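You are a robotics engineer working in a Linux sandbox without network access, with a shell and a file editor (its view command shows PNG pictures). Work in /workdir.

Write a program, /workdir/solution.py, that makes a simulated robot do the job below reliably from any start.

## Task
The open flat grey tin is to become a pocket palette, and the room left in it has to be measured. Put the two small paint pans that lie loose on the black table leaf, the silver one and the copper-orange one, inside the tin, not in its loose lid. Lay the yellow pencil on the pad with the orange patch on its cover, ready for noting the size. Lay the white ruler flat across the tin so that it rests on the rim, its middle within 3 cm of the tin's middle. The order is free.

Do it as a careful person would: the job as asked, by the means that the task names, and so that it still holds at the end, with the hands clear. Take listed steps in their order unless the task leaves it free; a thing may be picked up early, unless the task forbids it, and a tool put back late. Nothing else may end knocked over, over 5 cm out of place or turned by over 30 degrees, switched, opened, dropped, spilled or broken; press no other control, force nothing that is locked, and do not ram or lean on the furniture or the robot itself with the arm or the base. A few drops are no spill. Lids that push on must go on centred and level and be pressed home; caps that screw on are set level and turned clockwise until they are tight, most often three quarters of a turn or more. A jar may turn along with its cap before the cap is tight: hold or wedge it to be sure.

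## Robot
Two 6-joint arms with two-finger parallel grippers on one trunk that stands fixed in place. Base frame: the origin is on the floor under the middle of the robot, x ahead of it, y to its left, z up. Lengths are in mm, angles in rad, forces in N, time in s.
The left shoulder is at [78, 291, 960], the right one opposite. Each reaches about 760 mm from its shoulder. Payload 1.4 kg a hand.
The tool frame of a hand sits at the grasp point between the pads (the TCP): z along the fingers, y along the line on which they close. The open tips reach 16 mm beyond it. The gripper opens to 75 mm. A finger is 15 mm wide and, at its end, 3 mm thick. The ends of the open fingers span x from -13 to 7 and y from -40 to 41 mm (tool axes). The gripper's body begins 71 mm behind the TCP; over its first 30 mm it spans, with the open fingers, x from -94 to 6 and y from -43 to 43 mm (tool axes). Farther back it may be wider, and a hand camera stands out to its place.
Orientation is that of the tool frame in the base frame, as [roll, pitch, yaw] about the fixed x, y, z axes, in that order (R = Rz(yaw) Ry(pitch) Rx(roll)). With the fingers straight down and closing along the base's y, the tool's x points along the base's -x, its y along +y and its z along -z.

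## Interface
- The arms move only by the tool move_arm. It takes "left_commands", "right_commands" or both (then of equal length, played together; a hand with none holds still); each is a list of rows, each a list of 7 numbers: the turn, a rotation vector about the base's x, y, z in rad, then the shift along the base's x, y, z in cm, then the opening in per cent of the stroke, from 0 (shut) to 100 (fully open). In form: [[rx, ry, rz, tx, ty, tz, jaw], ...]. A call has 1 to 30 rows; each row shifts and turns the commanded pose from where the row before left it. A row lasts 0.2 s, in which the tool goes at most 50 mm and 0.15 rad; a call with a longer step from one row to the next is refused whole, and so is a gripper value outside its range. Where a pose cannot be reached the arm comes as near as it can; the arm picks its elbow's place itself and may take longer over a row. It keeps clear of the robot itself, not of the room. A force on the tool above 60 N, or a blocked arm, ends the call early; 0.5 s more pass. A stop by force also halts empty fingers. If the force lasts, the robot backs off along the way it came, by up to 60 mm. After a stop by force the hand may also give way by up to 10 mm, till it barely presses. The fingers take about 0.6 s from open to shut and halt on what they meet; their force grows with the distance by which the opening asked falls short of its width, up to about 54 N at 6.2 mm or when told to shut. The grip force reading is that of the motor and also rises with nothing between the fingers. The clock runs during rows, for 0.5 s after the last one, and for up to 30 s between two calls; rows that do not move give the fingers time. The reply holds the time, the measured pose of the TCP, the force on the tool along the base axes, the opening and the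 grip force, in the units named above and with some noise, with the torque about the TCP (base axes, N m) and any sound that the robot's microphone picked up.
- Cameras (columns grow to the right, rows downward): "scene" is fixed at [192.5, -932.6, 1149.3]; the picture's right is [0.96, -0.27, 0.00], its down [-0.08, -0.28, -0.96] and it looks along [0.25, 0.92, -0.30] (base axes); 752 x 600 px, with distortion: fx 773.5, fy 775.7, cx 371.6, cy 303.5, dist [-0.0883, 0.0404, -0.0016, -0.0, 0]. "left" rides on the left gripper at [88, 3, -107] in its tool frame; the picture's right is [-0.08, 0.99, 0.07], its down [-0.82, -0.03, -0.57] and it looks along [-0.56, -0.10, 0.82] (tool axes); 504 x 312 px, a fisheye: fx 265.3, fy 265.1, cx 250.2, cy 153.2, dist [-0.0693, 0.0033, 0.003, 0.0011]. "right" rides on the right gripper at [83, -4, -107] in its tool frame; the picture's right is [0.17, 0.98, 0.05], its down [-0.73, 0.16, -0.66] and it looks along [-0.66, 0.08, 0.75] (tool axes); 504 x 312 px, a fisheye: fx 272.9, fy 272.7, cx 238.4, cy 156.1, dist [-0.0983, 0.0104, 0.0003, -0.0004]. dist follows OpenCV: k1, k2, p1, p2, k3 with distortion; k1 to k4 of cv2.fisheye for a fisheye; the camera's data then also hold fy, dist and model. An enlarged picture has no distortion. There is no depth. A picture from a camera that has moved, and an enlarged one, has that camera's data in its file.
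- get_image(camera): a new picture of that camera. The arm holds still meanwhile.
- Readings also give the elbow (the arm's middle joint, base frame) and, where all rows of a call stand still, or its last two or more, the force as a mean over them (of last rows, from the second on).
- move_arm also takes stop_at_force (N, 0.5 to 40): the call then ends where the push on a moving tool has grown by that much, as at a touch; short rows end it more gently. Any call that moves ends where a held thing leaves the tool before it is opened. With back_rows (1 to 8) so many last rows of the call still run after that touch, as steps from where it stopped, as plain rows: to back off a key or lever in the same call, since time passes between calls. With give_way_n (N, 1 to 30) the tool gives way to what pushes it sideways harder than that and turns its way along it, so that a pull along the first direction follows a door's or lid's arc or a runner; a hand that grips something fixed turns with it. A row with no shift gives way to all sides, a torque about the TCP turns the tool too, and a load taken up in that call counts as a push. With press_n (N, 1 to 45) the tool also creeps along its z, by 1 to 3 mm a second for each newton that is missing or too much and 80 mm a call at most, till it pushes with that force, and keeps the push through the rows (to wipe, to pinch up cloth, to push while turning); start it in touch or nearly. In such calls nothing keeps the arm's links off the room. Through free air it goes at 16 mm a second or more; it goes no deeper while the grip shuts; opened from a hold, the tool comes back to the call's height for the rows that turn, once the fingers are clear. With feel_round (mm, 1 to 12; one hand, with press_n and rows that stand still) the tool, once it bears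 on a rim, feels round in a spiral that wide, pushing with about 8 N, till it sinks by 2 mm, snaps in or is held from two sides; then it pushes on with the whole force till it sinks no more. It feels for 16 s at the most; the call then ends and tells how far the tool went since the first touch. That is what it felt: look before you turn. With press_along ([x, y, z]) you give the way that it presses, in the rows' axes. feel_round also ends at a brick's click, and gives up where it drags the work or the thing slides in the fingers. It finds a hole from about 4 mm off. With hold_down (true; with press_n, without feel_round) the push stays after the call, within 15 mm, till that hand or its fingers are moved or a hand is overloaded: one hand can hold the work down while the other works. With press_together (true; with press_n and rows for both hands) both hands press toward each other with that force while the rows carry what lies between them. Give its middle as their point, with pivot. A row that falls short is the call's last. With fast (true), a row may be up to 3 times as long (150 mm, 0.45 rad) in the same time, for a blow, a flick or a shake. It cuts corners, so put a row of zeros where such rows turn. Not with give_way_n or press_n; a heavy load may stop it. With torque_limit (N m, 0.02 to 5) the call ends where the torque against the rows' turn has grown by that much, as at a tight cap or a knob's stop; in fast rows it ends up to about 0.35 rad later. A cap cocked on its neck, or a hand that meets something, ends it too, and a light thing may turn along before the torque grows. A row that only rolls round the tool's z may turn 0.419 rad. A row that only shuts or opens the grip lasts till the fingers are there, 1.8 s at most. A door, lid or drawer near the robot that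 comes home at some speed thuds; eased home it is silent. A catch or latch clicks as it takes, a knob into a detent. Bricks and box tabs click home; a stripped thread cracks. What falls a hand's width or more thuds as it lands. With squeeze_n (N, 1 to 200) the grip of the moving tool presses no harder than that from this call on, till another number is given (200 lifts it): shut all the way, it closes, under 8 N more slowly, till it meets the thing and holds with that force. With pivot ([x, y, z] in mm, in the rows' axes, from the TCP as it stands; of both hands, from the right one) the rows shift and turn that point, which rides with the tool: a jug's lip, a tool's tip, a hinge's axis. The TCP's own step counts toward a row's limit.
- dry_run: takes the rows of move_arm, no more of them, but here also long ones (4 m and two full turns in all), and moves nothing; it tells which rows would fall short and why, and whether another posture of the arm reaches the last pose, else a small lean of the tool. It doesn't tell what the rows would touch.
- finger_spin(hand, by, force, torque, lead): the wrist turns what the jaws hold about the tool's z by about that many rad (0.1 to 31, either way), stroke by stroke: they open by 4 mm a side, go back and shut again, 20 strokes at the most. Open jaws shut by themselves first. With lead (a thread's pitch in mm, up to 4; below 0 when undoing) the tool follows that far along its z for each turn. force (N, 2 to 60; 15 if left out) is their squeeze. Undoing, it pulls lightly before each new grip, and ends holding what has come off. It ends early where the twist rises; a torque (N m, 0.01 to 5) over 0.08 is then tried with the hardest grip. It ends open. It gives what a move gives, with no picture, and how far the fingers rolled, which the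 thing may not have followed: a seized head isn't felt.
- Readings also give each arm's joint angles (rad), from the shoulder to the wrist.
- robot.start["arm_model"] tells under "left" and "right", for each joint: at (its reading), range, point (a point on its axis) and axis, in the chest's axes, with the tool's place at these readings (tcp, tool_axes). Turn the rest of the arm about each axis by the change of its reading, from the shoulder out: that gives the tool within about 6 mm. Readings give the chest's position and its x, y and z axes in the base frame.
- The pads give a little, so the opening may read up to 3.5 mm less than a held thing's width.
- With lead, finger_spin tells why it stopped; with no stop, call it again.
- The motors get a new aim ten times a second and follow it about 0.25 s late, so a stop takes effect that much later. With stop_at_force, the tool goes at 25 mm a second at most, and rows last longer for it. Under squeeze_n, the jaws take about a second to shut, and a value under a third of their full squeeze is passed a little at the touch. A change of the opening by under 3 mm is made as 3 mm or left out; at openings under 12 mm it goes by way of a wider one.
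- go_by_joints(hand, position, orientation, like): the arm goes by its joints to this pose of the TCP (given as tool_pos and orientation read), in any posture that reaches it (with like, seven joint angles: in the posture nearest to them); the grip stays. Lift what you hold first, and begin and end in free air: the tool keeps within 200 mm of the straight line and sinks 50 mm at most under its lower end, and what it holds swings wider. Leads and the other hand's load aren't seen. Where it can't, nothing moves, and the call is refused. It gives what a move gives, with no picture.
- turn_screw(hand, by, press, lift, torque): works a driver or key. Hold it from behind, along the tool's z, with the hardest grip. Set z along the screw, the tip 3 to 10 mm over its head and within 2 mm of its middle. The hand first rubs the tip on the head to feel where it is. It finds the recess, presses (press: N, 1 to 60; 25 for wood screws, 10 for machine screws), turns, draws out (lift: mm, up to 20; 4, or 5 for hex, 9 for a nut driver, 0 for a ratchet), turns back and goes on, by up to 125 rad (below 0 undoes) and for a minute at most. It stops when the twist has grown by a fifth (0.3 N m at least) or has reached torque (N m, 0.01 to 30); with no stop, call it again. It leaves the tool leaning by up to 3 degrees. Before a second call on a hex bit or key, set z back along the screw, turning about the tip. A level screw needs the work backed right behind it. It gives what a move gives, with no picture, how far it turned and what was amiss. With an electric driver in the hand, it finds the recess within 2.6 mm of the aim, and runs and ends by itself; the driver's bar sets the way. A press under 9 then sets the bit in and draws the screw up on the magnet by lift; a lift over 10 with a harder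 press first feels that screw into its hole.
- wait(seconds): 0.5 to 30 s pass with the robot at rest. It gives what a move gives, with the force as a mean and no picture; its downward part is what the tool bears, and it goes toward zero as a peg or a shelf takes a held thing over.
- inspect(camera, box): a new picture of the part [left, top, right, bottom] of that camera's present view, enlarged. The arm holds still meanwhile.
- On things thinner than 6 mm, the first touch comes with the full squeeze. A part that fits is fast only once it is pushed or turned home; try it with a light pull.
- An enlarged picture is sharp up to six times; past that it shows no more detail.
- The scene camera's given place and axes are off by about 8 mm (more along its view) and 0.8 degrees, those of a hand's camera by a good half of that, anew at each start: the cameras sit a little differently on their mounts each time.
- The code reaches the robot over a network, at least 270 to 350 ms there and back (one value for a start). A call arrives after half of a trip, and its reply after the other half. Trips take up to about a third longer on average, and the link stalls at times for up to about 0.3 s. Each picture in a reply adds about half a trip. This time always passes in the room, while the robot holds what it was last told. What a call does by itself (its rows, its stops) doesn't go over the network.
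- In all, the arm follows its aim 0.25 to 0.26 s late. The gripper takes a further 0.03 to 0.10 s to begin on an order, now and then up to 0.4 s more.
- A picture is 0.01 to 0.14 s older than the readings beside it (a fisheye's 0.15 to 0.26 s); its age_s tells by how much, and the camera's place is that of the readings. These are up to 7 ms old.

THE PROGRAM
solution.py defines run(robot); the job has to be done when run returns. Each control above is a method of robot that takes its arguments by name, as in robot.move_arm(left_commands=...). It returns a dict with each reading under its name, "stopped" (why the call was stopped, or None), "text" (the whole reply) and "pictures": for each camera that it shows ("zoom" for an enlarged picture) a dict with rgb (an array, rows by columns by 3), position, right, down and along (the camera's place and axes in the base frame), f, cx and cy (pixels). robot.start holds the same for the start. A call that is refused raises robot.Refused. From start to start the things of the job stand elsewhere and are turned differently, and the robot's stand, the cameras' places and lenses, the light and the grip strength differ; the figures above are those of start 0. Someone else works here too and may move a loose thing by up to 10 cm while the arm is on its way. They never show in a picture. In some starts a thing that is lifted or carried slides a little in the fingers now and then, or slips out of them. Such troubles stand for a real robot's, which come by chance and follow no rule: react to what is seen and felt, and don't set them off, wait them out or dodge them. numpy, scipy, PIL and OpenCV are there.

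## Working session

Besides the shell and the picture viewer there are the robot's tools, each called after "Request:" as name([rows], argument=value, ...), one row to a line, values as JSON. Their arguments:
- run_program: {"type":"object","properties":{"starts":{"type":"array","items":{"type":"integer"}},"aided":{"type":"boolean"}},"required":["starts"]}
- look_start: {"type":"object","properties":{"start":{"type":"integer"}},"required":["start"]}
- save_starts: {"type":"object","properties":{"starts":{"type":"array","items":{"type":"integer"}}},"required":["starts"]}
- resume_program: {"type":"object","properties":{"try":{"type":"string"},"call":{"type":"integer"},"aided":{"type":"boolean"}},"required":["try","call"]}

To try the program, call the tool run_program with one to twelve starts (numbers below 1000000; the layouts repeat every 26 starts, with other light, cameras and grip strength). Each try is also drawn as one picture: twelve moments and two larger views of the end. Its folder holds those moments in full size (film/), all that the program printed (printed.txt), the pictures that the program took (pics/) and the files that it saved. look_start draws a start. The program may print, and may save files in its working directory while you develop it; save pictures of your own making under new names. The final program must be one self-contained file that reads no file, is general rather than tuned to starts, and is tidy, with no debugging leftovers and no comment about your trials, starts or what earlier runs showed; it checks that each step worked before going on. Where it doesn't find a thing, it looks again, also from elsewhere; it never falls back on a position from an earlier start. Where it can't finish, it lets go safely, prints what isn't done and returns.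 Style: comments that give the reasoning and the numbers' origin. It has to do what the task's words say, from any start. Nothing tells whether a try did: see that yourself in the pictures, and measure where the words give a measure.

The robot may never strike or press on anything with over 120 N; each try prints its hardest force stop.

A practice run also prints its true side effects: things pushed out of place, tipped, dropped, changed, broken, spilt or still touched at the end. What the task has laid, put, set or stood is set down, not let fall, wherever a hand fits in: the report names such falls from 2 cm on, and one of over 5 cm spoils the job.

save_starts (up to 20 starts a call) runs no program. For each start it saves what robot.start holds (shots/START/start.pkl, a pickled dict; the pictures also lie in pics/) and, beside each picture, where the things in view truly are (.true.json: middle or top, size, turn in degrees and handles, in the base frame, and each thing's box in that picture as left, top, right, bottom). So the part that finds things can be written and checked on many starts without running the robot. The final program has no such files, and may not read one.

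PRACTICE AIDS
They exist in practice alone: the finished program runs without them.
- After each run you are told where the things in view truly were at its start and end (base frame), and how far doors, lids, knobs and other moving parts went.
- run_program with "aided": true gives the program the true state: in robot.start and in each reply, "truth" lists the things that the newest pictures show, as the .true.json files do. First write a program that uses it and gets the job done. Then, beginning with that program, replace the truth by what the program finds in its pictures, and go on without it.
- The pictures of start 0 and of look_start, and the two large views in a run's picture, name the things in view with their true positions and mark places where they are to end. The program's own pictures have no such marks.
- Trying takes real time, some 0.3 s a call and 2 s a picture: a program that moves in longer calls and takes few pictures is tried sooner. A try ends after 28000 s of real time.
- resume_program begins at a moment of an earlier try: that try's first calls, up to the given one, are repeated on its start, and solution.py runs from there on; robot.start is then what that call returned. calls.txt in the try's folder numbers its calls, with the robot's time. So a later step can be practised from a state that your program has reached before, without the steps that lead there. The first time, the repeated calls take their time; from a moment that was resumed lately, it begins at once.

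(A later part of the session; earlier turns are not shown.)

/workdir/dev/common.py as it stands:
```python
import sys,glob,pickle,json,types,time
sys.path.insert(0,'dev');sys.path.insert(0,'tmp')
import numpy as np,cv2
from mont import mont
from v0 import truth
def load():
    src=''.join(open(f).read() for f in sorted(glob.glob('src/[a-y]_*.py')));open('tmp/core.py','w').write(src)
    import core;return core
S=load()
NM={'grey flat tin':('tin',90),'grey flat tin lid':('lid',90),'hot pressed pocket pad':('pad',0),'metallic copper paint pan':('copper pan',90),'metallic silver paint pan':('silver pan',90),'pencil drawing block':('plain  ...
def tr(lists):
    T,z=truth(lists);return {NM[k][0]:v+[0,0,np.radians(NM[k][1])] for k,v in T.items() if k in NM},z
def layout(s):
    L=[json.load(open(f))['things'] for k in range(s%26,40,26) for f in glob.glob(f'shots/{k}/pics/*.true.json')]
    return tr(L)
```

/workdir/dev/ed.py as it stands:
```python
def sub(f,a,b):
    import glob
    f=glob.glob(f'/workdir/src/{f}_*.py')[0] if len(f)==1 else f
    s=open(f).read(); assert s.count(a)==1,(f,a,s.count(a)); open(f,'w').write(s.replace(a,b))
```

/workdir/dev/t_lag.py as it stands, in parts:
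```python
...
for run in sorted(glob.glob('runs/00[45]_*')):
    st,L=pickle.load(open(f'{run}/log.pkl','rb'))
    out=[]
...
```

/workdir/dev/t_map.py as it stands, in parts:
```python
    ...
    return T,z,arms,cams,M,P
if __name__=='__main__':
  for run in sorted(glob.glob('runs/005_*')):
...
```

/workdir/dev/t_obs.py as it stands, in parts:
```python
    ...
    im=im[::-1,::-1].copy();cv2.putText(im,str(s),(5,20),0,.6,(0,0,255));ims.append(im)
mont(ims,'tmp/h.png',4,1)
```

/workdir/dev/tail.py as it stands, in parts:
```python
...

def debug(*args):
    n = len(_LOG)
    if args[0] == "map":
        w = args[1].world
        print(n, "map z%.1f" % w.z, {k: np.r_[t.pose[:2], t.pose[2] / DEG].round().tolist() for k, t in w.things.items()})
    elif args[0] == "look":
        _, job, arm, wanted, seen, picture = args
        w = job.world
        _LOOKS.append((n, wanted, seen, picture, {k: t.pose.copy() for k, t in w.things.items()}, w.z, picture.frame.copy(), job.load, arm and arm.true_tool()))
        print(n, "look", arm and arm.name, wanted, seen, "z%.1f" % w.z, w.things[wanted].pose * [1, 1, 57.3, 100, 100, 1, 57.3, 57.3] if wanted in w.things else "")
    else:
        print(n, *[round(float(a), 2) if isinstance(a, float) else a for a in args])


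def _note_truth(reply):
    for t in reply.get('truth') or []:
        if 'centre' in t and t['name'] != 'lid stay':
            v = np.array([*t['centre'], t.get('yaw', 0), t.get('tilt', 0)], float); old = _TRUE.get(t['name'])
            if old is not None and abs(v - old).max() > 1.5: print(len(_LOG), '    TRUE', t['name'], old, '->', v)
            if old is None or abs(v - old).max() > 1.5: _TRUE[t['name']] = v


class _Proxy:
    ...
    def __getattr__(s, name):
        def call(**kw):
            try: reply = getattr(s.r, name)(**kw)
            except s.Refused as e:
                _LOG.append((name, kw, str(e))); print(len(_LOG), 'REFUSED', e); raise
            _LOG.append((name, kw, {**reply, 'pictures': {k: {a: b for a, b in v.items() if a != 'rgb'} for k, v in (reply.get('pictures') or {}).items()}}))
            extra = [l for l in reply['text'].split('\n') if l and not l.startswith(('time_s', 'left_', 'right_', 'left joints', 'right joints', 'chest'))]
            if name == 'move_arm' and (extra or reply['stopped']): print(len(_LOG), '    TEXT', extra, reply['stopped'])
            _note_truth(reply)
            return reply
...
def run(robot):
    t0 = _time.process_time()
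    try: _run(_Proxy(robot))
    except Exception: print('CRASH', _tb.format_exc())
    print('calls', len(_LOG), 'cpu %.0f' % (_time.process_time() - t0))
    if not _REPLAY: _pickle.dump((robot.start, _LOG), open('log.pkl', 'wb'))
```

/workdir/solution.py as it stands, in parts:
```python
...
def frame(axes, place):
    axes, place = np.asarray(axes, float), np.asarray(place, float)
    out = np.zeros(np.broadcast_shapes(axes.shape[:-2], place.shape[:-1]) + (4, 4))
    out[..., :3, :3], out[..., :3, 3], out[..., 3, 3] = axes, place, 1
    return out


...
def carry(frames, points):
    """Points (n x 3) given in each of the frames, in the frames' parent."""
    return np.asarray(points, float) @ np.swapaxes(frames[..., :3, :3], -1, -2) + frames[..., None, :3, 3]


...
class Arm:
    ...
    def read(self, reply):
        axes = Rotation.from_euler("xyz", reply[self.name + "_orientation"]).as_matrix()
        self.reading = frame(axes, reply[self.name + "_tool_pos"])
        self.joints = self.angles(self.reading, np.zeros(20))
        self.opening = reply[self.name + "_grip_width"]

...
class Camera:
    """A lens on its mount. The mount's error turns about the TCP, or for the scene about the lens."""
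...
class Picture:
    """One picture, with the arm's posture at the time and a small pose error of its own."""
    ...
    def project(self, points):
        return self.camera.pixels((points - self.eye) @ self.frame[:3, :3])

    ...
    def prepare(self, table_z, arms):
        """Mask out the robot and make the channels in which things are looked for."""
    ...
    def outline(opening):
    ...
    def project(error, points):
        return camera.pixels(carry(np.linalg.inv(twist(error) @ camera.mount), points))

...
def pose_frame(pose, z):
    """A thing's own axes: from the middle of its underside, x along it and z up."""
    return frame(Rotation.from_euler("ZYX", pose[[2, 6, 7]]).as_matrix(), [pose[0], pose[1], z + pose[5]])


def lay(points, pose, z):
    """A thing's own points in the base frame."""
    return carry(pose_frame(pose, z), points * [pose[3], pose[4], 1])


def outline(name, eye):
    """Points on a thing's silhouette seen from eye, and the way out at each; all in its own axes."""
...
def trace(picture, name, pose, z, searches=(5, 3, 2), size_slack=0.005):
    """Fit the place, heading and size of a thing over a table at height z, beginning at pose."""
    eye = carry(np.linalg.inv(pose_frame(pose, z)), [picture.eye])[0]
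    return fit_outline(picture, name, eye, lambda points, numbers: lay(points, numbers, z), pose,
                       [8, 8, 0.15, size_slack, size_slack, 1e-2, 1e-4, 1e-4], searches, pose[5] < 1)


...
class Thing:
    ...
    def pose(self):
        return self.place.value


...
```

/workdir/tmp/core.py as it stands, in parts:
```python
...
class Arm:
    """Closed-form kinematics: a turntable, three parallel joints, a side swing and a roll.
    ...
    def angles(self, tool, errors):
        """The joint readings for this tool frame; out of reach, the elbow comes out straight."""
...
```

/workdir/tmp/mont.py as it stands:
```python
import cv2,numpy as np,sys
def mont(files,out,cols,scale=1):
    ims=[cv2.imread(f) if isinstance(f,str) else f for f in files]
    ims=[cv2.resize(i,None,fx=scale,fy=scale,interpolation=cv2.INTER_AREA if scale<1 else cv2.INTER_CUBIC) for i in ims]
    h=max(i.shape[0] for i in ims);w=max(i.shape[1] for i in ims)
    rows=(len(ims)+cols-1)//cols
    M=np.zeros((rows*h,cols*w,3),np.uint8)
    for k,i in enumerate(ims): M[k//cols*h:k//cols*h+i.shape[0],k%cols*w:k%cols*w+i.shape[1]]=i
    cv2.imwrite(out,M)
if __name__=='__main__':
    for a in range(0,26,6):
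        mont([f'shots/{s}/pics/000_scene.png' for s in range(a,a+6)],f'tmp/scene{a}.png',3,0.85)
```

```bash
cd /workdir && python - <<'E'
import sys;sys.path.insert(0,'/workdir/dev')
from ed import sub
f='/workdir/dev/tail.py'
sub(f,"def debug(*args):","""import builtins as _b
_OUT = []
def print(*a):
    _OUT.append(' '.join(map(str, a)))
    if _REPLAY == 'loud': _b.print(*a)


def debug(*args):""")
sub(f,"and t['name'] != 'lid stay':","and t['name'] in (*_NM, 'water glass', 'sponge', 'eraser', 'grey flat tin lid', 'pencil drawing block', 'wooden sketch box'):")
sub(f,"    if not _REPLAY: _pickle.dump((robot.start, _LOG), open('log.pkl', 'wb'))","""    if not _REPLAY:
        _pickle.dump((robot.start, _LOG), open('log.pkl', 'wb')); open('dbg.txt', 'w').write('\\n'.join(_OUT) + '\\n')
        _b.print(' | '.join(l[-70:] for l in _OUT if not l[0].isdigit())[-400:])""")
E
cat > dev/replay.py <<'E'
import sys,glob,pickle,types,cv2,numpy as np
class End(BaseException):pass
class Fake:
    class Refused(Exception):pass
    def __init__(s,run):
        s.start,s.log=pickle.load(open(run+'/log.pkl','rb'));s.i=0
        pics=iter(f for f in sorted(glob.glob(run+'/pics/*.png'),key=lambda f:int(f.split('/')[-1].split('_')[0])) if '/000_' not in f)
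        for n,kw,r in s.log:
            if not isinstance(r,str):
                for k,v in r['pictures'].items():
                    f=next(pics);assert k in f.split('/')[-1];v['rgb']=cv2.imread(f)[...,::-1].copy();v['file']=f
    def __getattr__(s,name):
        def call(**kw):
            if s.i>=len(s.log):raise End('log ended')
            n,k,r=s.log[s.i];s.i+=1
            if n!=name or set(k)!=set(kw) or k.get('camera')!=kw.get('camera'):raise End(f'diverged at {s.i}: {name} vs {n}')
            if isinstance(r,str):raise s.Refused(r)
            return r
        return call
def replay(run,src=None,loud=False):
    m=types.ModuleType('sol');exec(compile(open(src or run+'/solution.py').read(),src or run+'/solution.py','exec'),m.__dict__);m._REPLAY='loud' if loud else True
    f=Fake(run)
    try:m.run(f)
    except End as e:print(run,e)
    return m,f
if __name__=='__main__':
    replay(sys.argv[1],sys.argv[2] if len(sys.argv)>2 else None,True)
E
cat > dev/mklooks.py <<'E'
# plain-data dump of every look of the given runs
import sys;sys.path.insert(0,'dev')
from replay import *
for run in sys.argv[1:]:
    m,f=replay(run);out=[]
    for n,wanted,seen,p,poses,z,fr,load,tool in m._LOOKS:
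        d=list(f.log[n-1][2]['pictures'].values())[0]
        out.append(dict(run=run,n=n,wanted=wanted,seen=seen,data=d,poses=poses,z=z,frame=fr,load=load and (load[0].name,load[0].pose,load[1]),tool=tool,opening=getattr(p,'opening',0),clear=p.clear>0.99,black=p.black,truth=f.log[n-1][2].get('truth')))
    pickle.dump(out,open('tmp/looks_%s.pkl'%run.split('/')[-1],'wb'))
E
export OMP_NUM_THREADS=1; (python dev/mklooks.py runs/007_start{2,4,6} & python dev/mklooks.py runs/007_start{3,9,10,14}; wait)
cat > dev/lk.py <<'E'
from common import *
np.set_printoptions(precision=1,suppress=True,linewidth=200)
def looks(pat='*'):
    for f in sorted(glob.glob(f'tmp/looks_{pat}.pkl')):
        yield from pickle.load(open(f,'rb'))
def pic(l):
    c=S.Camera(l['data']);p=S.Picture(c,l['data']);p.frame=l['frame'];p.eye=p.frame[:3,3]
    if l['tool'] is not None:
        a=types.SimpleNamespace(opening=l['opening']);c.arm=a;c.mount=np.linalg.inv(l['tool'])@l['frame'];p.prepare(l['z'],[a])
    else:p.prepare(l['z'],[])
    return p
def draw(p,k=2,gamma=.6):
    return cv2.resize(((p.rgb/255)**gamma*255).astype(np.uint8)[...,::-1],None,fx=k,fy=k,interpolation=cv2.INTER_CUBIC)
def dots(im,px,col,k=2,r=1):
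    for q in px:cv2.circle(im,(int((q[0]+.5)*k),int((q[1]+.5)*k)),r,col,-1)
def crop(im,c,w,h,k=2):
    im=np.pad(im,((600,600),(600,600),(0,0)));x,y=(np.clip(c,0,750)*k).astype(int)+600;return im[y-h//2:y+h//2,x-w//2:x+w//2].copy()
E
cat > dev/t_l1.py <<'E'
from lk import *
ims=[]
for l in looks():
    w=l['wanted']
    if w and w not in l['seen'] and (l['run'][-1],l['n']) not in(('3',73),('3',77),('9',27),('9',31),('3',65)):
        p=pic(l);p.clear=l['clear'].astype(np.float32);pose=l['poses'][w];z=l['z']
        t=S.trace(p,w,pose,z,(8,5,2));im=draw(p)
        im[(p.clear-cv2.erode(p.clear,np.ones((3,3)))).repeat(2,0).repeat(2,1)>0]=(120,60,0)
        pts,_=S.outline(w,S.carry(np.linalg.inv(S.pose_frame(pose,z)),[p.eye])[0]);dots(im,p.project(S.lay(pts,pose,z)),(0,0,255))
        if t:dots(im,t.edges,(0,255,0))
        print(l['run'][-2:],l['n'],w,round(p.black),t and (round(t.support,2),round(t.share,2),(t.pose-pose)[:5]*[1,1,57,100,100]))
        ims.append(crop(im,p.project(np.array([[*pose[:2],z]]))[0],520,330))
mont(ims,'tmp/h.png',3,1)
E
python dev/t_l1.py
```

```text
21 map z778.5 {'tin': [640.0, 136.0, 1.0], 'lid': [839.0, 253.0, 3.0], 'silver pan': [515.0, -4.0, 144.0], 'copper pan': [550.0, 280.0, 51.0], 'ruler': [764.0, 333.0, 178.0], 'pad': [644.0, -49.0, 1.0], 'plain block': [814.0, 26.0, 96.0], 'pencil': [676.0, -209.0, 31.0]}
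21 plan silver pan 7.4 left [3.1 0.  0.  0.  0.5 9. ]
25 look left silver pan ['tin', 'silver pan'] z780.8 [515.7  -4.1 143.8 100.3 102.6   0.    0.    0. ]
26   settle [ 0.8  0.3  2.2  0.  -0.3  0.3]
27   settle [0.5 0.3 2.4 0.1 0.1 0.1]
28   settle [ 1.8 -1.6  2.7  0.1  0.1  0.5]
29   settle [ 2.  -0.6  2.1  0.1 -0.   0.4]
30   settle [ 0.   0.1  0.1 -0.2  0.1  0. ]
31 look left silver pan ['tin'] z781.5 [515.9  -4.4 143.8 100.4 102.6   0.    0.    0. ]
SETBACK the silver pan is not where it was
32 plan silver pan 7.08 left [3.1 0.  0.  0.  0.5 9. ]
35 look left silver pan ['tin', 'silver pan'] z783.7 [521.5  -7.3 143.9 100.9 102.3   0.    0.   -0. ]
36   settle [-0.2  0.1  0.1 -0.1 -0.2  0.2]
37 look left silver pan ['tin', 'silver pan'] z784.0 [520.9  -7.2 143.9 100.8 102.    0.    0.   -0. ]
38   settle [-0.1  0.6 -1.4 -0.1 -0.1 -0.1]
39 look left None ['tin', 'silver pan'] z783.8 
40 gripped 25.1
41     TRUE metallic silver paint pan [ 520.   -4.  787. -126.    0.] -> [ 515.   -2.  801. -126.    2.]
42 look left None [] z783.0 
42 place 3.79 [606.  134.5 806.4   0.   -0.    0.5]
43     TRUE metallic silver paint pan [ 515.   -2.  801. -126.    2.] -> [613. 130. 834. -91.   1.]
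44 look left tin ['tin', 'lid', 'ruler', 'pad', 'plain block'] z780.5 [633.7 134.4   0.4 100.4 101.3   0.   -0.   -0. ]
44 place 2.29 [603.2 134.2 803.9   0.   -0.    0.5]
45     TRUE metallic silver paint pan [613. 130. 834. -91.   1.] -> [611. 134. 820. -89.   0.]
45   settle [-1.1  0.7 -2.3 -0.3  0.1 -0.2]
46     TRUE metallic silver paint pan [611. 134. 820. -89.   0.] -> [610. 134. 812. -89.   0.]
46   settle [ 0.5 -0.1  1.2 -0.3 -0.1  0. ]
47     TRUE metallic silver paint pan [610. 134. 812. -89.   0.] -> [610. 134. 792. -89.   0.]
48   touch [ 0.9  0.  -0.4  0.   0.1 -0. ]
49   touch [ 0.9 -0.1 -0.4  0.   0.   0.1]
50 look left None ['tin', 'ruler', 'pad', 'plain block'] z780.0 
50 set down -0.42 25.1
53 look left None ['tin', 'copper pan', 'ruler', 'pad', 'plain block', 'pencil', 'silver pan'] z780.5 
53 plan copper pan 10.35 left [0.  0.  0.  0.  0.7 9. ]
56 look left copper pan ['tin', 'copper pan', 'ruler'] z779.9 [548.8 278.7  51.3 100.6 100.8   0.   -0.    0. ]
57   settle [ 0.5 -0.5 -0.4 -0.6 -0.1 -0.2]
58 look left copper pan ['copper pan', 'ruler'] z779.3 [549.  279.   51.2 100.3 100.6   0.   -0.    0. ]
59   settle [-0.1 -0.8  0.2 -0.3 -0.  -0.2]
60 look left None ['copper pan', 'ruler'] z778.9 
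61 gripped 24.8
62     TRUE metallic copper paint pan [554. 280. 787. -38.   0.] -> [547. 282. 802. -38.   2.]
63 look left None ['ruler'] z779.1 
63 place 5.0 [654.7 140.4 800.8   0.    0.    0.7]
64     TRUE metallic copper paint pan [547. 282. 802. -38.   2.] -> [671. 146. 835. -89.   1.]
65 look left tin ['tin', 'ruler', 'pad', 'plain block', 'silver pan'] z779.1 [634.1 135.    0.4 100.8 101.    0.   -0.   -0. ]
65 place 5.04 [655.2 140.6 800.8   0.    0.    0.7]
66     TRUE metallic copper paint pan [671. 146. 835. -89.   1.] -> [667. 144. 816. -89.   1.]
66   settle [-0.4 -0.2 -0.9  0.3  0.7  0.1]
67     TRUE metallic copper paint pan [667. 144. 816. -89.   1.] -> [668. 142. 792. -89.   2.]
68     TRUE metallic silver paint pan [610. 134. 792. -89.   0.] -> [613. 134. 791. -89.   0.]
68     TRUE metallic copper paint pan [668. 142. 792. -89.   2.] -> [670. 142. 792. -89.   2.]
68     TRUE grey flat tin [638. 136. 790. -89.   0.] -> [640. 135. 790. -89.   0.]
68   touch [ 2.6 -2.3  0.8 -0.1 -0.1  0.7]
69   touch [ 3.2 -1.1  0.9  0.  -0.2  0.9]
70 look left None ['tin', 'ruler', 'pad', 'plain block', 'silver pan'] z779.0 
70 set down 0.93 24.8
71     TRUE metallic copper paint pan [670. 142. 792. -89.   2.] -> [670. 141. 791. -89.   0.]
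72     TRUE metallic silver paint pan [613. 134. 791. -89.   0.] -> [607. 138. 791. -91.   0.]
72     TRUE metallic copper paint pan [670. 141. 791. -89.   0.] -> [664. 143. 791. -90.   0.]
72     TRUE grey flat tin [640. 135. 790. -89.   0.] -> [635. 138. 790. -91.   0.]
73 look left None ['tin', 'ruler', 'pad', 'plain block', 'silver pan', 'copper pan'] z779.2 
73 plan pencil 4.32 right [  0.  -15.    0.    0.    0.6   9. ]
77 look right pencil [] z779.2 [ 676.5 -208.1   31.    99.    99.2    0.     0.     0. ]
SETBACK the pencil is not where it was
78 plan pencil 5.88 right [  0.  -15.    0.    0.    0.7   9. ]
81 look right pencil ['pencil'] z779.2 [ 694.9 -203.2   30.   103.5  100.6    0.     0.    -0. ]
82     TRUE brass snap hook [ 991. -155.  784.  130.    1.] -> [1010. -143.  784.  122.    1.]
82   settle [-0.7 -6.7  1.1 -0.5 -0.3 -0.4]
83     TRUE brass snap hook [1010. -143.  784.  122.    1.] -> [ 991. -155.  784.  130.    1.]
83     TRUE brass snap hook [ 991. -155.  784.  130.    1.] -> [1010. -143.  784.  122.    1.]
83   settle [ 1.4  0.6  3.1  0.4 -0.6  0.2]
84     TRUE brass snap hook [1010. -143.  784.  122.    1.] -> [ 991. -155.  784.  130.    1.]
84     TRUE brass snap hook [ 991. -155.  784.  130.    1.] -> [1010. -143.  784.  122.    1.]
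84   settle [ 1.8  1.5  1.6 -0.4 -0.2  0.3]
85     TRUE brass snap hook [1010. -143.  784.  122.    1.] -> [ 991. -155.  784.  130.    1.]
85     TRUE brass snap hook [ 991. -155.  784.  130.    1.] -> [1010. -143.  784.  122.    1.]
85   settle [-0.9  1.2 -0.9  0.   0.  -0.1]
86     TRUE brass snap hook [1010. -143.  784.  122.    1.] -> [ 991. -155.  784.  130.    1.]
86     TRUE brass snap hook [ 991. -155.  784.  130.    1.] -> [1010. -143.  784.  122.    1.]
86 look right pencil ['pencil'] z780.9 [ 688.5 -204.4   30.2  102.9  100.     0.     0.     0. ]
87     TRUE brass snap hook [1010. -143.  784.  122.    1.] -> [ 991. -155.  784.  130.    1.]
87     TRUE brass snap hook [ 991. -155.  784.  130.    1.] -> [1010. -143.  784.  122.    1.]
88     TRUE brass snap hook [1010. -143.  784.  122.    1.] -> [ 991. -155.  784.  130.    1.]
88     TRUE brass snap hook [ 991. -155.  784.  130.    1.] -> [1010. -143.  784.  122.    1.]
88   touch [0.5 2.6 1.7 0.1 0.1 0.3]
89     TRUE brass snap hook [1010. -143.  784.  122.    1.] -> [ 991. -155.  784.  130.    1.]
89     TRUE brass snap hook [ 991. -155.  784.  130.    1.] -> [1010. -143.  784.  122.    1.]
89 look right None [] z780.9 
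90     TRUE pencil [ 678. -210.  785.   31.    0.] -> [ 681. -216.  786.   31.    0.]
90     TRUE brass snap hook [1010. -143.  784.  122.    1.] -> [ 991. -155.  784.  130.    1.]
90     TRUE brass snap hook [ 991. -155.  784.  130.    1.] -> [1010. -143.  784.  122.    1.]
90 gripped 6.3
91     TRUE pencil [ 681. -216.  786.   31.    0.] -> [ 679. -218.  805.   31.    1.]
91     TRUE brass snap hook [1010. -143.  784.  122.    1.] -> [ 991. -155.  784.  130.    1.]
91     TRUE brass snap hook [ 991. -155.  784.  130.    1.] -> [1010. -143.  784.  122.    1.]
92     TRUE brass snap hook [1010. -143.  784.  122.    1.] -> [ 991. -155.  784.  130.    1.]
92     TRUE brass snap hook [ 991. -155.  784.  130.    1.] -> [1010. -143.  784.  122.    1.]
92 look right None [] z780.9 
92 place 0.31 [623.5 -48.  811.8   0.    0.    0.7]
93     TRUE pencil [ 679. -218.  805.   31.    1.] -> [641. -57. 836.   2.   2.]
93     TRUE brass snap hook [1010. -143.  784.  122.    1.] -> [ 991. -155.  784.  130.    1.]
94 look right pad ['lid'] z780.9 [644.9 -47.7   0.6 101.1 101.2  -0.   -0.   -0. ]
SETBACK the pad is not where it was
calls 95 cpu 20
21 map z773.8 {'tin': [482.0, 11.0, 173.0], 'silver pan': [340.0, -196.0, 35.0], 'copper pan': [390.0, -84.0, 163.0], 'ruler': [458.0, 144.0, 2.0], 'pad': [502.0, -229.0, 79.0], 'plain block': [643.0, -135.0, 90.0], 'pencil': [417.0, -431.0, 106.0]}
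21 plan silver pan 0.92 right [0.  0.  0.  0.  0.3 9. ]
25 look right silver pan ['silver pan', 'copper pan', 'ruler', 'pad'] z771.5 [ 339.3 -195.7   34.7   99.7   99.8    0.     0.    -0. ]
26   settle [2.  0.  1.3 0.1 0.  0.3]
27   settle [1.2 0.6 1.2 0.4 0.1 0.2]
28 look right silver pan ['silver pan', 'pad'] z771.5 [ 339.7 -195.7   34.6   99.6  100.1    0.     0.    -0. ]
29   settle [-2.4 -1.2 -1.4 -0.4 -0.  -0.4]
30   settle [-0.6 -0.2 -0.5 -0.2 -0.2 -0.2]
31 look right None ['silver pan', 'pad'] z771.5 
32 gripped 24.8
33     TRUE metallic silver paint pan [ 344. -194.  777.  124.    0.] -> [ 339. -195.  803.  124.    1.]
34 look right None ['pad'] z771.5 
34 place 0.53 [461.2  12.1 795.1   1.4   0.    0.3]
35     TRUE metallic silver paint pan [ 339. -195.  803.  124.    1.] -> [471.  14. 813. 171.   1.]
36 look right tin [] z771.5 [482.1  11.  172.8 100.5 100.5   0.   -0.    0. ]
SETBACK the tin is not where it was
calls 37 cpu 10
21 map z780.1 {'tin': [647.0, 44.0, 12.0], 'silver pan': [514.0, 14.0, 151.0], 'copper pan': [513.0, 154.0, 57.0], 'ruler': [673.0, 308.0, 166.0], 'pad': [520.0, -152.0, 104.0], 'plain block': [802.0, -56.0, 96.0], 'pencil': [592.0, -309.0, 163.0]}
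21 plan silver pan 7.6 left [3.1 0.  0.  0.  0.6 9. ]
25 look left silver pan ['tin', 'ruler'] z782.4 [512.9  15.6 151.3 100.6 101.8  -0.    0.    0. ]
SETBACK the silver pan is not where it was
26 plan silver pan 7.1 left [3.1 0.  0.  0.  0.6 9. ]
29 look left silver pan ['tin', 'silver pan', 'ruler', 'pad', 'plain block', 'pencil'] z781.6 [513.2  14.9 151.4  99.8 100.6  -0.   -0.    0. ]
30   settle [ 2.8 -1.4  1.6 -0.2 -0.7  0.4]
31   settle [ 2.1 -0.6  1.4  0.   0.   0.2]
32   settle [-0.1 -0.2  0.3  0.   0.1 -0.1]
33 look left silver pan ['tin', 'silver pan', 'copper pan', 'ruler', 'pad', 'plain block', 'pencil'] z782.2 [513.6  14.7 151.6  99.9 100.8   0.    0.    0. ]
34   settle [-3.8  2.8 -2.9  0.3  0.1 -0.6]
35   settle [-0.1 -0.   0.5  0.1  0.2  0.2]
36 look left None ['silver pan', 'copper pan', 'pad', 'pencil'] z782.3 
37 gripped 25.1
38     TRUE metallic silver paint pan [515.  10. 788.  61.   0.] -> [507.  14. 802.  61.   2.]
39 look left None ['tin', 'copper pan', 'pad', 'plain block', 'pencil'] z782.3 
39 place 3.1 [615.9  42.6 803.9  -0.8   0.    0.6]
40     TRUE metallic silver paint pan [507.  14. 802.  61.   2.] -> [624.  33. 831.  43.   4.]
41 look left tin [] z782.3 [646.3  44.1  12.3 100.6 100.7   0.   -0.   -0. ]
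SETBACK the tin is not where it was
calls 42 cpu 12
21 map z783.0 {'tin': [641.0, 17.0, 86.0], 'lid': [818.0, 179.0, 163.0], 'silver pan': [554.0, -44.0, 83.0], 'copper pan': [522.0, 129.0, 94.0], 'ruler': [555.0, 225.0, 6.0], 'pad': [668.0, -131.0, 13.0], 'plain block': [820.0, -39.0, 100.0], 'pencil': [662.0, -298.0, 70.0]}
21 plan silver pan 10.27 left [3.1 0.  0.2 0.  0.7 9. ]
25 look left silver pan [] z783.0 [554.3 -43.9  83.2 100.1 101.    0.   -0.   -0. ]
SETBACK the silver pan is not where it was
26 plan silver pan 10.27 left [3.1 0.  0.2 0.  0.7 9. ]
29 look left silver pan [] z783.0 [554.3 -43.9  83.2 100.1 101.    0.   -0.   -0. ]
SETBACK the silver pan is not where it was
30 plan copper pan 6.75 left [3.1 0.  0.  0.  0.7 9. ]
33 look left copper pan ['silver pan', 'copper pan'] z782.0 [522.5 128.7  93.7 101.  100.9   0.   -0.    0. ]
34   settle [-0.4  0.3 -1.9  0.4 -1.4 -0.1]
35   settle [ 2.8  0.1  1.9 -0.2  0.9 -0. ]
36   settle [ 0.   0.2  0.4 -0.1  0.4 -0.1]
37 look left copper pan ['silver pan', 'copper pan', 'plain block'] z782.8 [522.5 128.1  93.8 100.6 100.8   0.   -0.    0. ]
38   settle [-1.2  0.9 -0.7  0.1 -0.7 -0.3]
39 look left None ['copper pan', 'plain block'] z783.0 
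40 gripped 24.8
41     TRUE metallic copper paint pan [530. 131. 791.   3.   0.] -> [525. 133. 805.   4.   2.]
42 look left None [] z783.0 
42 place 0.74 [636.6  44.2 807.5  -0.1  -0.    0.7]
43     TRUE metallic copper paint pan [525. 133. 805.   4.   2.] -> [654.  47. 842.  85.   3.]
45 look left tin ['tin', 'pad', 'plain block'] z782.8 [641.8  16.3  86.  100.8 101.2   0.    0.   -0. ]
45 place 0.79 [637.1  44.3 807.3  -0.1  -0.    0.7]
46     TRUE metallic copper paint pan [654.  47. 842.  85.   3.] -> [644.  49. 799.  86.   1.]
46   settle [ 4.3 -3.3  8.5 -0.3 -1.7  1.2]
47     TRUE metallic copper paint pan [644.  49. 799.  86.   1.] -> [649.  45. 816.  86.   3.]
47   settle [-0.2  0.5  0.7 -0.1  0.1  0. ]
48     TRUE metallic copper paint pan [649.  45. 816.  86.   3.] -> [653.  43. 806.  86.   4.]
49     TRUE metallic copper paint pan [653.  43. 806.  86.   4.] -> [648.  44. 798.  86.   3.]
49   touch [-1.3 -0.3  4.3 -0.  -0.4 -0.1]
50     TRUE metallic copper paint pan [648.  44. 798.  86.   3.] -> [651.  43. 805.  86.   4.]
50   touch [ 1.3 -2.1  9.8 -0.1 -0.4  0.6]
51 look left None ['silver pan', 'pad', 'plain block'] z783.1 
51 set down 9.75 24.8
52     TRUE metallic copper paint pan [651.  43. 805.  86.   4.] -> [653.  44. 795.  85.   0.]
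54 look left None ['tin', 'pad', 'plain block', 'pencil', 'copper pan'] z783.3 
54 plan pencil 10.78 right [  0.  -15.   -0.4  -0.1   0.7   9. ]
58 look right pencil ['pencil'] z782.6 [ 663.3 -299.2   70.4   94.4   99.6    0.     0.    -0. ]
59   settle [-2.2 -1.4 -3.3 -0.   0.5 -0.4]
60   settle [ 0.4 -0.8  1.1 -0.5 -0.4  0.1]
61 look right pencil [] z782.6 [ 663.3 -299.2   70.4   94.4   99.6    0.     0.    -0. ]
SETBACK the pencil is not where it was
62 plan pencil 10.97 right [  0.  -15.   -0.4  -0.1   0.7   9. ]
65 look right pencil [] z782.6 [ 663.3 -299.2   70.4   94.4   99.6    0.     0.    -0. ]
SETBACK the pencil is not where it was
66 plan ruler 6.21 left [  0.  -15.    0.    0.    0.7   9. ]
70 look left ruler ['tin', 'ruler', 'pad', 'plain block'] z782.7 [556.7 225.    5.9  99.9  99.9   0.   -0.    0. ]
71     TRUE white ruler [563. 228. 786.   6.   0.] -> [596. 281. 786.   6.   0.]
71   settle [ 1.6 -0.1  0.5 -0.3 -0.2  0.1]
72   settle [ 0.4  0.1  0.7  0.2 -0.2 -0. ]
73 look left ruler ['pad', 'plain block'] z782.7 [556.7 225.    5.9  99.9  99.9   0.   -0.    0. ]
SETBACK the ruler is not where it was
74 plan ruler 6.18 left [  0.  -15.    0.    0.    0.7   9. ]
77 look left ruler ['tin', 'pad', 'plain block'] z782.8 [556.6 225.    5.9  99.9  99.9   0.   -0.    0. ]
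SETBACK the ruler is not where it was
calls 79 cpu 15
21 map z774.4 {'tin': [568.0, 167.0, 101.0], 'silver pan': [359.0, -8.0, 131.0], 'copper pan': [418.0, 251.0, 139.0], 'ruler': [582.0, 363.0, 167.0], 'pad': [508.0, -65.0, 18.0], 'plain block': [678.0, 7.0, 96.0], 'pencil': [507.0, -268.0, 32.0]}
21 plan silver pan 1.25 left [3.1 0.  0.  0.  0.4 9. ]
25 look left silver pan ['silver pan', 'pad', 'plain block'] z775.5 [358.5  -7.7 131.3 100.4 101.7  -0.   -0.   -0. ]
26     TRUE metallic silver paint pan [373.  -5. 785.  42.   0.] -> [394. -71. 785.  42.   0.]
26   settle [-0.5  1.   0.  -0.2  0.  -0.1]
27 look left silver pan ['pad', 'plain block'] z776.3 [358.5  -7.7 131.3 100.4 101.7  -0.   -0.   -0. ]
SETBACK the silver pan is not where it was
28 plan silver pan 1.25 left [3.1 0.  0.  0.  0.4 9. ]
31 look left silver pan ['tin', 'pad', 'plain block', 'pencil'] z776.4 [358.7  -7.6 131.3 100.4 101.7  -0.   -0.   -0. ]
SETBACK the silver pan is not where it was
32 plan copper pan 1.25 left [3.1 0.  0.  0.  0.4 9. ]
35 look left copper pan ['tin', 'silver pan', 'copper pan', 'ruler', 'pad', 'plain block', 'pencil'] z776.0 [418.  251.2 139.3 100.4 101.8   0.    0.   -0. ]
36   settle [ 0.4  0.2  0.6  0.2 -0.1  0. ]
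37 look left copper pan ['tin', 'silver pan', 'copper pan', 'ruler', 'pad'] z776.1 [418.  251.1 139.3 100.1 101.6   0.   -0.   -0. ]
38   settle [-0.7 -0.5 -0.1 -0.1 -0.1  0. ]
39 look left None ['tin', 'silver pan', 'copper pan', 'ruler'] z776.4 
40 gripped 25.2
41     TRUE metallic copper paint pan [ 430.  255.  785. -130.    0.] -> [ 423.  256.  805. -130.    2.]
42 look left None ['silver pan', 'ruler', 'pad'] z776.5 
42 place 0.55 [560.8 187.3 799.2   0.2  -0.    0.4]
43     TRUE metallic copper paint pan [ 423.  256.  805. -130.    2.] -> [579. 194. 826. -78.   3.]
44 look left tin ['ruler', 'plain block'] z775.7 [568.4 166.9 101.5  94.3 101.2   0.   -0.   -0. ]
SETBACK the tin is not where it was
calls 45 cpu 12
21 map z780.6 {'tin': [619.0, 165.0, 35.0], 'silver pan': [462.0, 122.0, 103.0], 'copper pan': [572.0, 20.0, 114.0], 'ruler': [638.0, 293.0, 11.0], 'pad': [620.0, -79.0, 179.0], 'pencil': [651.0, -250.0, 133.0]}
21 plan silver pan 1.95 left [3.1 0.  0.  0.  0.5 9. ]
25 look left silver pan ['tin', 'silver pan'] z782.7 [461.9 122.4 102.8 100.4 100.2   0.    0.   -0. ]
26   settle [-0.1  0.2  0.   0.  -0.2 -0.1]
27 look left silver pan ['tin', 'silver pan', 'copper pan', 'pad'] z783.7 [461.9 121.9 102.7 100.1 100.1   0.   -0.   -0. ]
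28   settle [-0.8  0.3 -0.1  0.1  0.1  0.1]
29 look left None ['tin', 'copper pan', 'pad'] z784.4 
30 gripped 25.0
31     TRUE metallic silver paint pan [ 483.  118.  790. -168.    0.] -> [ 476.  120.  806. -168.    2.]
32 look left None ['tin', 'copper pan', 'pad'] z784.4 
32 place 0.58 [593.3 152.  807.2  -0.7  -0.    0.5]
33     TRUE metallic silver paint pan [ 476.  120.  806. -168.    2.] -> [ 613.  139.  834. -132.    2.]
34 look left tin ['pencil'] z784.4 [616.9 164.5  34.4 100.1 101.3   0.   -0.   -0. ]
SETBACK the tin is not where it was
calls 35 cpu 7
21 map z784.5 {'tin': [654.0, 82.0, 95.0], 'silver pan': [493.0, 160.0, 50.0], 'copper pan': [506.0, 36.0, 1.0], 'ruler': [696.0, 242.0, 6.0], 'pad': [572.0, -115.0, 56.0], 'plain block': [786.0, -41.0, 97.0], 'pencil': [577.0, -307.0, 120.0]}
21 plan silver pan 5.73 left [0.  0.  0.  0.  0.7 9. ]
25 look left silver pan ['silver pan', 'copper pan', 'ruler'] z783.3 [493.7 159.9  49.4  99.9 100.9   0.    0.   -0. ]
26   settle [-0.8  0.9  0.5 -0.2 -0.2 -0.2]
27 look left silver pan ['silver pan', 'ruler'] z783.6 [494.  159.8  49.4  99.9 100.9   0.    0.   -0. ]
28   settle [-0.  -1.3  0.1 -0.1  0.1 -0.2]
29 look left None ['silver pan', 'copper pan'] z784.5 
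30 gripped 24.8
31     TRUE metallic silver paint pan [501. 162. 793. -41.   0.] -> [495. 165. 810. -41.   2.]
32 look left None ['ruler'] z784.7 
32 place 0.51 [649.2 107.9 806.8  -0.2   0.    0.7]
33     TRUE metallic silver paint pan [495. 165. 810. -41.   2.] -> [ 665.  107.  837. -100.    1.]
34 look left tin ['ruler'] z784.8 [656.7  80.4  94.6 100.8 101.5   0.    0.    0. ]
SETBACK the tin is not where it was
calls 35 cpu 11
10 34 tin 50 (np.float64(0.34), np.float64(0.29), array([ 4.3, -5.4,  0.8,  0. ,  0.5]))
14 34 tin 55 (np.float64(0.76), np.float64(0.62), array([ 2.5, -1.8,  0.6,  1.1,  0.8]))
t2 31 silver pan 48 (np.float64(0.88), np.float64(0.88), array([ 5.9, -4.7,  0. ,  0.3,  1.1]))
t2 77 pencil 44 (np.float64(0.91), np.float64(0.83), array([ 3. , -5.1, -0.7,  0. ,  0.2]))
t2 94 pad 50 (np.float64(0.78), np.float64(0.62), array([ 2. ,  7.6, -0.5,  0.8,  2.3]))
t3 25 silver pan 60 (np.float64(0.79), np.float64(0.79), array([  2.3, -11.9,   0.5,   0.1,   0.7]))
t3 29 silver pan 59 (np.float64(0.79), np.float64(0.79), array([  2.9, -10.4,   0.7,   0.1,   0.7]))
t3 61 pencil 58 (np.float64(0.83), np.float64(0.6), array([ 2.6, -0.9, -0.1, -0. , -0.1]))
t4 36 tin 36 (np.float64(0.64), np.float64(0.53), array([1.6, 4.5, 0.3, 2.1, 0.4]))
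t6 25 silver pan 37 (np.float64(1.0), np.float64(1.0), array([ 0.5, -0.7,  0.1, -0.3, -0.9]))
t6 41 tin 40 (np.float64(0.91), np.float64(0.77), array([ 4.1, -6.5, -0.4,  1.5,  0.7]))
t9 44 tin 39 (np.float64(0.77), np.float64(0.65), array([-0.3,  0.9,  0. , -0. , -0.2]))
```

View /workdir/tmp/h.png

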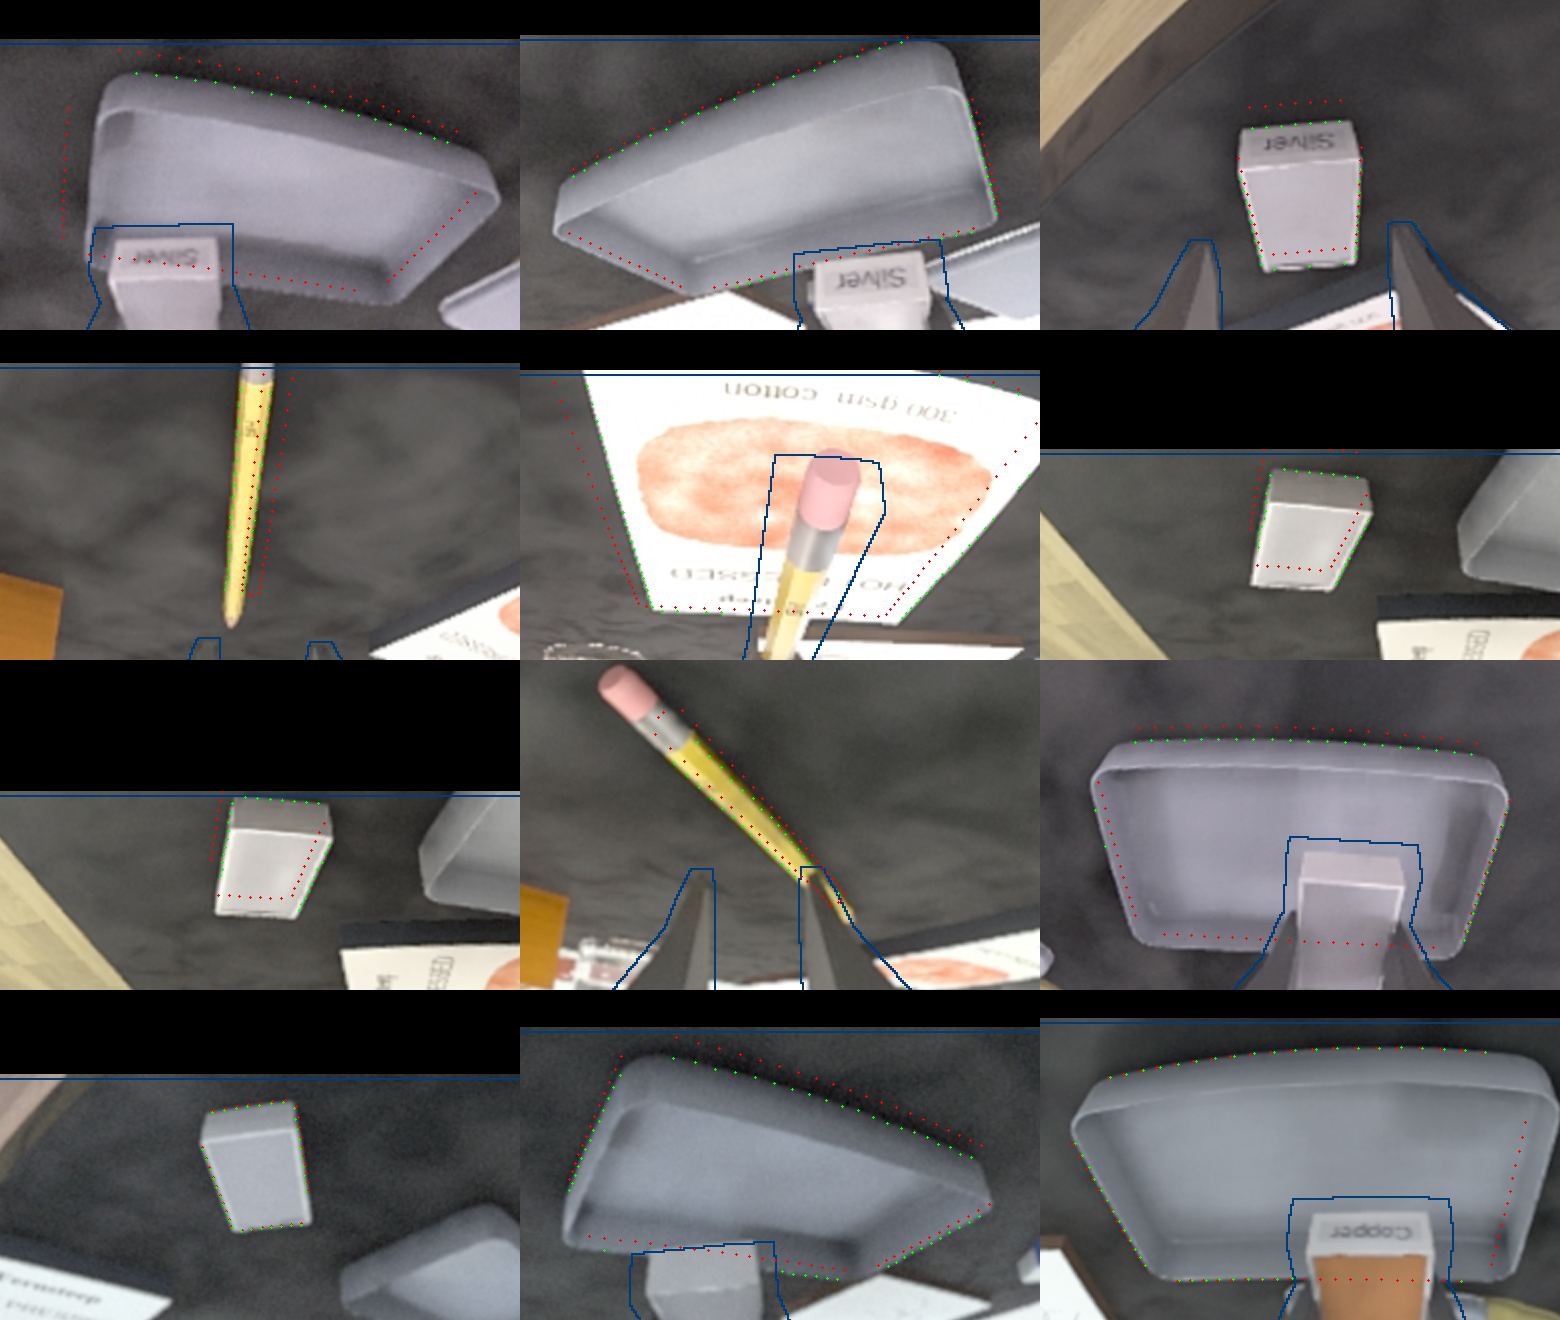

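```bash
cd /workdir && cat > dev/t_lag.py <<'E'
from common import *
from scipy.spatial.transform import Rotation as R
np.set_printoptions(precision=1,suppress=True,linewidth=200)
Z=np.zeros(20)
def lags(run,h):
    st,L=pickle.load(open(run+'/log.pkl','rb'))
    a=S.Arm(h,st);C=a.reading.copy()
    for i,(n,kw,r) in enumerate(L):
        if h+'_commands' in kw:
            for row in kw[h+'_commands']:
                C[:3,:3]=R.from_rotvec(row[:3]).as_matrix()@C[:3,:3];C[:3,3]+=np.array(row[3:6])*10
            q0=a.joints;a.read(r)
            yield i+1,a.joints,(a.joints-q0)*1000,(a.angles(C,Z)-a.joints)*1000,r
if __name__=='__main__':
    run,h,lo,hi=sys.argv[1:]
    for i,q,dq,lag,r in lags(run,h):
        if int(lo)<=i<=int(hi):print(i,' '.join('%5d %5.1f |'%x for x in zip(dq,lag)),'%.2f %.2f %.2f'%tuple(q[2:5]),r[h+'_wrist_force'])
E
python dev/t_lag.py runs/007_start3 left 31 53; grep TEXT runs/007_start*/printed.txt | cut -c1-300| head -5; echo; python dev/t_lag.py runs/007_start9 left 23 44
```

```text
31   284  -1.3 |  -347  -9.1 |   371  -6.9 |   296   7.4 |    44   3.9 |   434   4.0 | 0.77 1.38 0.64 [7.4, -1.8, 0.0]
32    -2   1.7 |     2   2.5 |   206  16.1 |  -236 -14.7 |     3   8.1 |     3   4.8 | 0.98 1.14 0.65 [0.7, -0.4, 0.9]
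34    -1   2.9 |    39  22.8 |    96  -5.5 |  -144   1.1 |     9  10.4 |    -1  -1.3 | 1.08 1.00 0.66 [-1.3, 0.1, 1.6]
35     0   3.3 |    20  20.3 |    -6 -16.8 |     8   6.7 |     4   7.8 |   -10   3.5 | 1.07 1.01 0.66 [-5.1, 0.9, 0.6]
36     1   2.2 |     1  16.0 |   -13 -13.6 |     6   5.3 |     1   3.3 |     2   5.2 | 1.06 1.01 0.66 [-5.6, 0.3, 0.2]
38    -1   2.0 |    20  21.1 |    46 -19.9 |   -83  16.5 |     0  -1.5 |    -1   4.9 | 1.10 0.93 0.66 [0.5, -0.4, 1.2]
40     0   1.8 |     0  20.9 |     0 -20.1 |     0  16.6 |     0  -1.6 |     0   4.6 | 1.10 0.93 0.66 [-0.6, -0.1, 1.1]
41    -1   3.2 |   -10 -17.6 |   -52 -14.8 |   103   9.5 |     0  -1.3 |     1   3.6 | 1.05 1.03 0.66 [-0.1, 0.2, -2.9]
43  -248  -0.3 |   302  34.3 |  -640 -49.8 |  -187  27.9 |  -885  -4.9 | -1528  -6.0 | 0.41 0.84 -0.22 [-12.8, 6.0, -1.3]
44     0   0.0 |    26  17.7 |   -51 -18.0 |    28  10.1 |    -4  -3.5 |    -4  -4.6 | 0.36 0.87 -0.23 [-9.6, 5.7, -0.7]
46     1   0.9 |     7 -13.1 |   123 -10.0 |   -84  -2.6 |    12   4.9 |   -16  -6.8 | 0.48 0.79 -0.21 [12.0, -5.2, -0.7]
47     0   1.5 |   -24 -15.8 |     0  -8.7 |    -9  -2.3 |     7   5.4 |    -5  -4.3 | 0.48 0.78 -0.21 [7.9, -3.1, -1.6]
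48     0   0.8 |     4  -7.5 |    43  11.3 |   -66 -12.4 |    -1   7.2 |     0  -1.3 | 0.53 0.71 -0.21 [4.4, -1.4, 0.6]
49     0   0.6 |    -1  -3.6 |    21 -14.1 |    -1   8.9 |     7   1.5 |     0   2.1 | 0.55 0.71 -0.20 [0.5, -0.4, 0.1]
50    -1   1.7 |     0   7.6 |   -16  -9.4 |     4   5.1 |    -3  -1.1 |     0   4.6 | 0.53 0.71 -0.20 [-5.6, 3.3, -0.6]
52     0   0.8 |     0   7.9 |     0  -9.5 |     0   5.6 |     2  -3.6 |     0   3.8 | 0.53 0.71 -0.20 [0.5, -1.3, -0.1]
53     1   1.1 |   -43   2.5 |  -177 -17.3 |   228  10.7 |     0  -2.2 |     0   4.8 | 0.35 0.94 -0.20 [-3.1, 1.4, -1.4]

23  -825  -3.2 |  -168  11.8 |   360 -11.8 |  -642  -2.2 |    46  -4.4 | -1248  -4.6 | 1.28 1.02 0.08 [-1.7, 3.5, -1.5]
24    -9  -4.7 |    83   8.2 |   151   6.9 |  -255  -6.5 |    -7 -10.2 |   -19  -5.6 | 1.43 0.77 0.07 [-1.1, -0.2, 1.0]
26    -5  -3.8 |    48   8.6 |    80   6.0 |  -124  -3.1 |    -8  -9.1 |    -7  -2.1 | 1.51 0.64 0.06 [0.4, 0.6, 1.9]
29     4  -3.2 |  -116 -16.1 |  -211  -9.7 |   360   6.8 |     2  -8.8 |     3   1.8 | 1.30 1.00 0.07 [-0.4, 0.3, -2.4]
30    -4  -1.2 |    27   7.2 |   149   5.3 |  -233  -5.4 |    -4  -4.6 |    -2   5.1 | 1.45 0.77 0.06 [0.1, 1.3, 2.0]
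33   703   2.7 |  -259   0.9 |   137  -6.7 |   230  -0.7 |   168   6.1 |   543   5.6 | 1.59 1.00 0.23 [-0.7, -0.6, -1.2]
34     2   3.0 |    80   9.0 |   148   9.2 |  -256  -6.8 |     9   9.7 |     0   5.1 | 1.74 0.74 0.24 [-0.5, -0.6, 2.4]
36    -1   4.0 |    79  10.4 |    80   2.8 |  -141  -1.6 |     3  10.1 |     0   3.5 | 1.82 0.60 0.24 [-0.3, -0.8, 2.1]
38     1   2.9 |    52   9.7 |    25   4.6 |   -77  -2.8 |     0  10.9 |     0   3.0 | 1.84 0.52 0.24 [1.0, -0.1, 2.7]
40     0   2.9 |     2   7.2 |     0   4.6 |    -2  -0.5 |     3   7.3 |     0   3.0 | 1.84 0.52 0.25 [-1.4, -0.5, 2.5]
41     1   2.0 |   -50 -19.4 |   -36  -4.2 |   121   0.8 |     0   7.5 |     1   2.0 | 1.80 0.64 0.25 [-0.2, -1.5, -2.6]
43  -140  -2.3 |   459  14.7 |  -831 -22.4 |   247  14.2 |  -362  -5.7 |  -993   0.1 | 0.97 0.89 -0.12 [-3.6, 1.0, 0.7]
```

```bash
cd /workdir && cat > solution.py <<'E'
import numpy as np
def run(robot):
    def show(tag,r): print(tag,r['time_s'],r['left_tool_pos'],np.round(r['left_joint angles'],3)[[1,3,4]],r['left_wrist_force'])
    show('s',robot.start)
    for i in range(2):show('w',robot.wait(seconds=0.5))
    for dz,n in((-20,3),(20,3),(-20,10),(20,10)):
        t=np.linspace(0,1,n+1);d=np.diff(t*t*(3-2*t))
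        show('m%d/%d'%(dz,n),robot.move_arm(left_commands=[[0,0,0,0,0,float(x*dz/10),0] for x in [*d,0]]))
        for i in range(3):show('w',robot.wait(seconds=0.5))
E
python - <<'E'
import pickle,numpy as np
np.set_printoptions(precision=3,suppress=True,linewidth=200)
st,L=pickle.load(open('/workdir/runs/007_start3/log.pkl','rb'))
for i in (43,44,46,47,48,49,50):
    n,kw,r=L[i-1];print(i,len(kw['left_commands']),np.sum(kw['left_commands'],0)[:6],r['time_s'],r['left_tool_pos'],r['left_joint angles'])
E
```

```text
43 30 [-0.074  0.006  1.431 11.754 -9.16   2.09 ] 84.5 [648.7, 43.0, 860.9] [0.449, 1.161, 0.0, 0.642, 0.609, 1.791, 0.284]
44 2 [-0.    -0.     0.004  0.072 -0.024  0.005] 85.7 [650.5, 42.2, 860.5] [0.45, 1.185, 0.0, 0.597, 0.634, 1.796, 0.29]
46 5 [-0.022  0.018  0.002 -0.55  -0.075 -2.307] 88.1 [640.8, 44.5, 819.9] [0.45, 1.19, 0.0, 0.723, 0.548, 1.785, 0.307]
47 4 [-0.023 -0.029 -0.003  0.42  -0.305  1.752] 89.7 [645.2, 40.9, 836.1] [0.45, 1.168, 0.0, 0.721, 0.539, 1.778, 0.312]
48 8 [ 0.001 -0.001 -0.002 -0.014  0.024 -2.198] 92.1 [648.4, 40.2, 825.6] [0.449, 1.171, 0.0, 0.764, 0.471, 1.778, 0.312]
49 3 [ 0.009  0.017 -0.004 -0.336  0.106 -0.265] 93.5 [643.7, 40.9, 818.5] [0.449, 1.169, 0.0, 0.787, 0.469, 1.772, 0.312]
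50 3 [ 0.006 -0.002  0.001  0.136  0.027 -0.253] 95.0 [646.3, 39.2, 824.1] [0.45, 1.169, 0.0, 0.771, 0.473, 1.773, 0.312]
```

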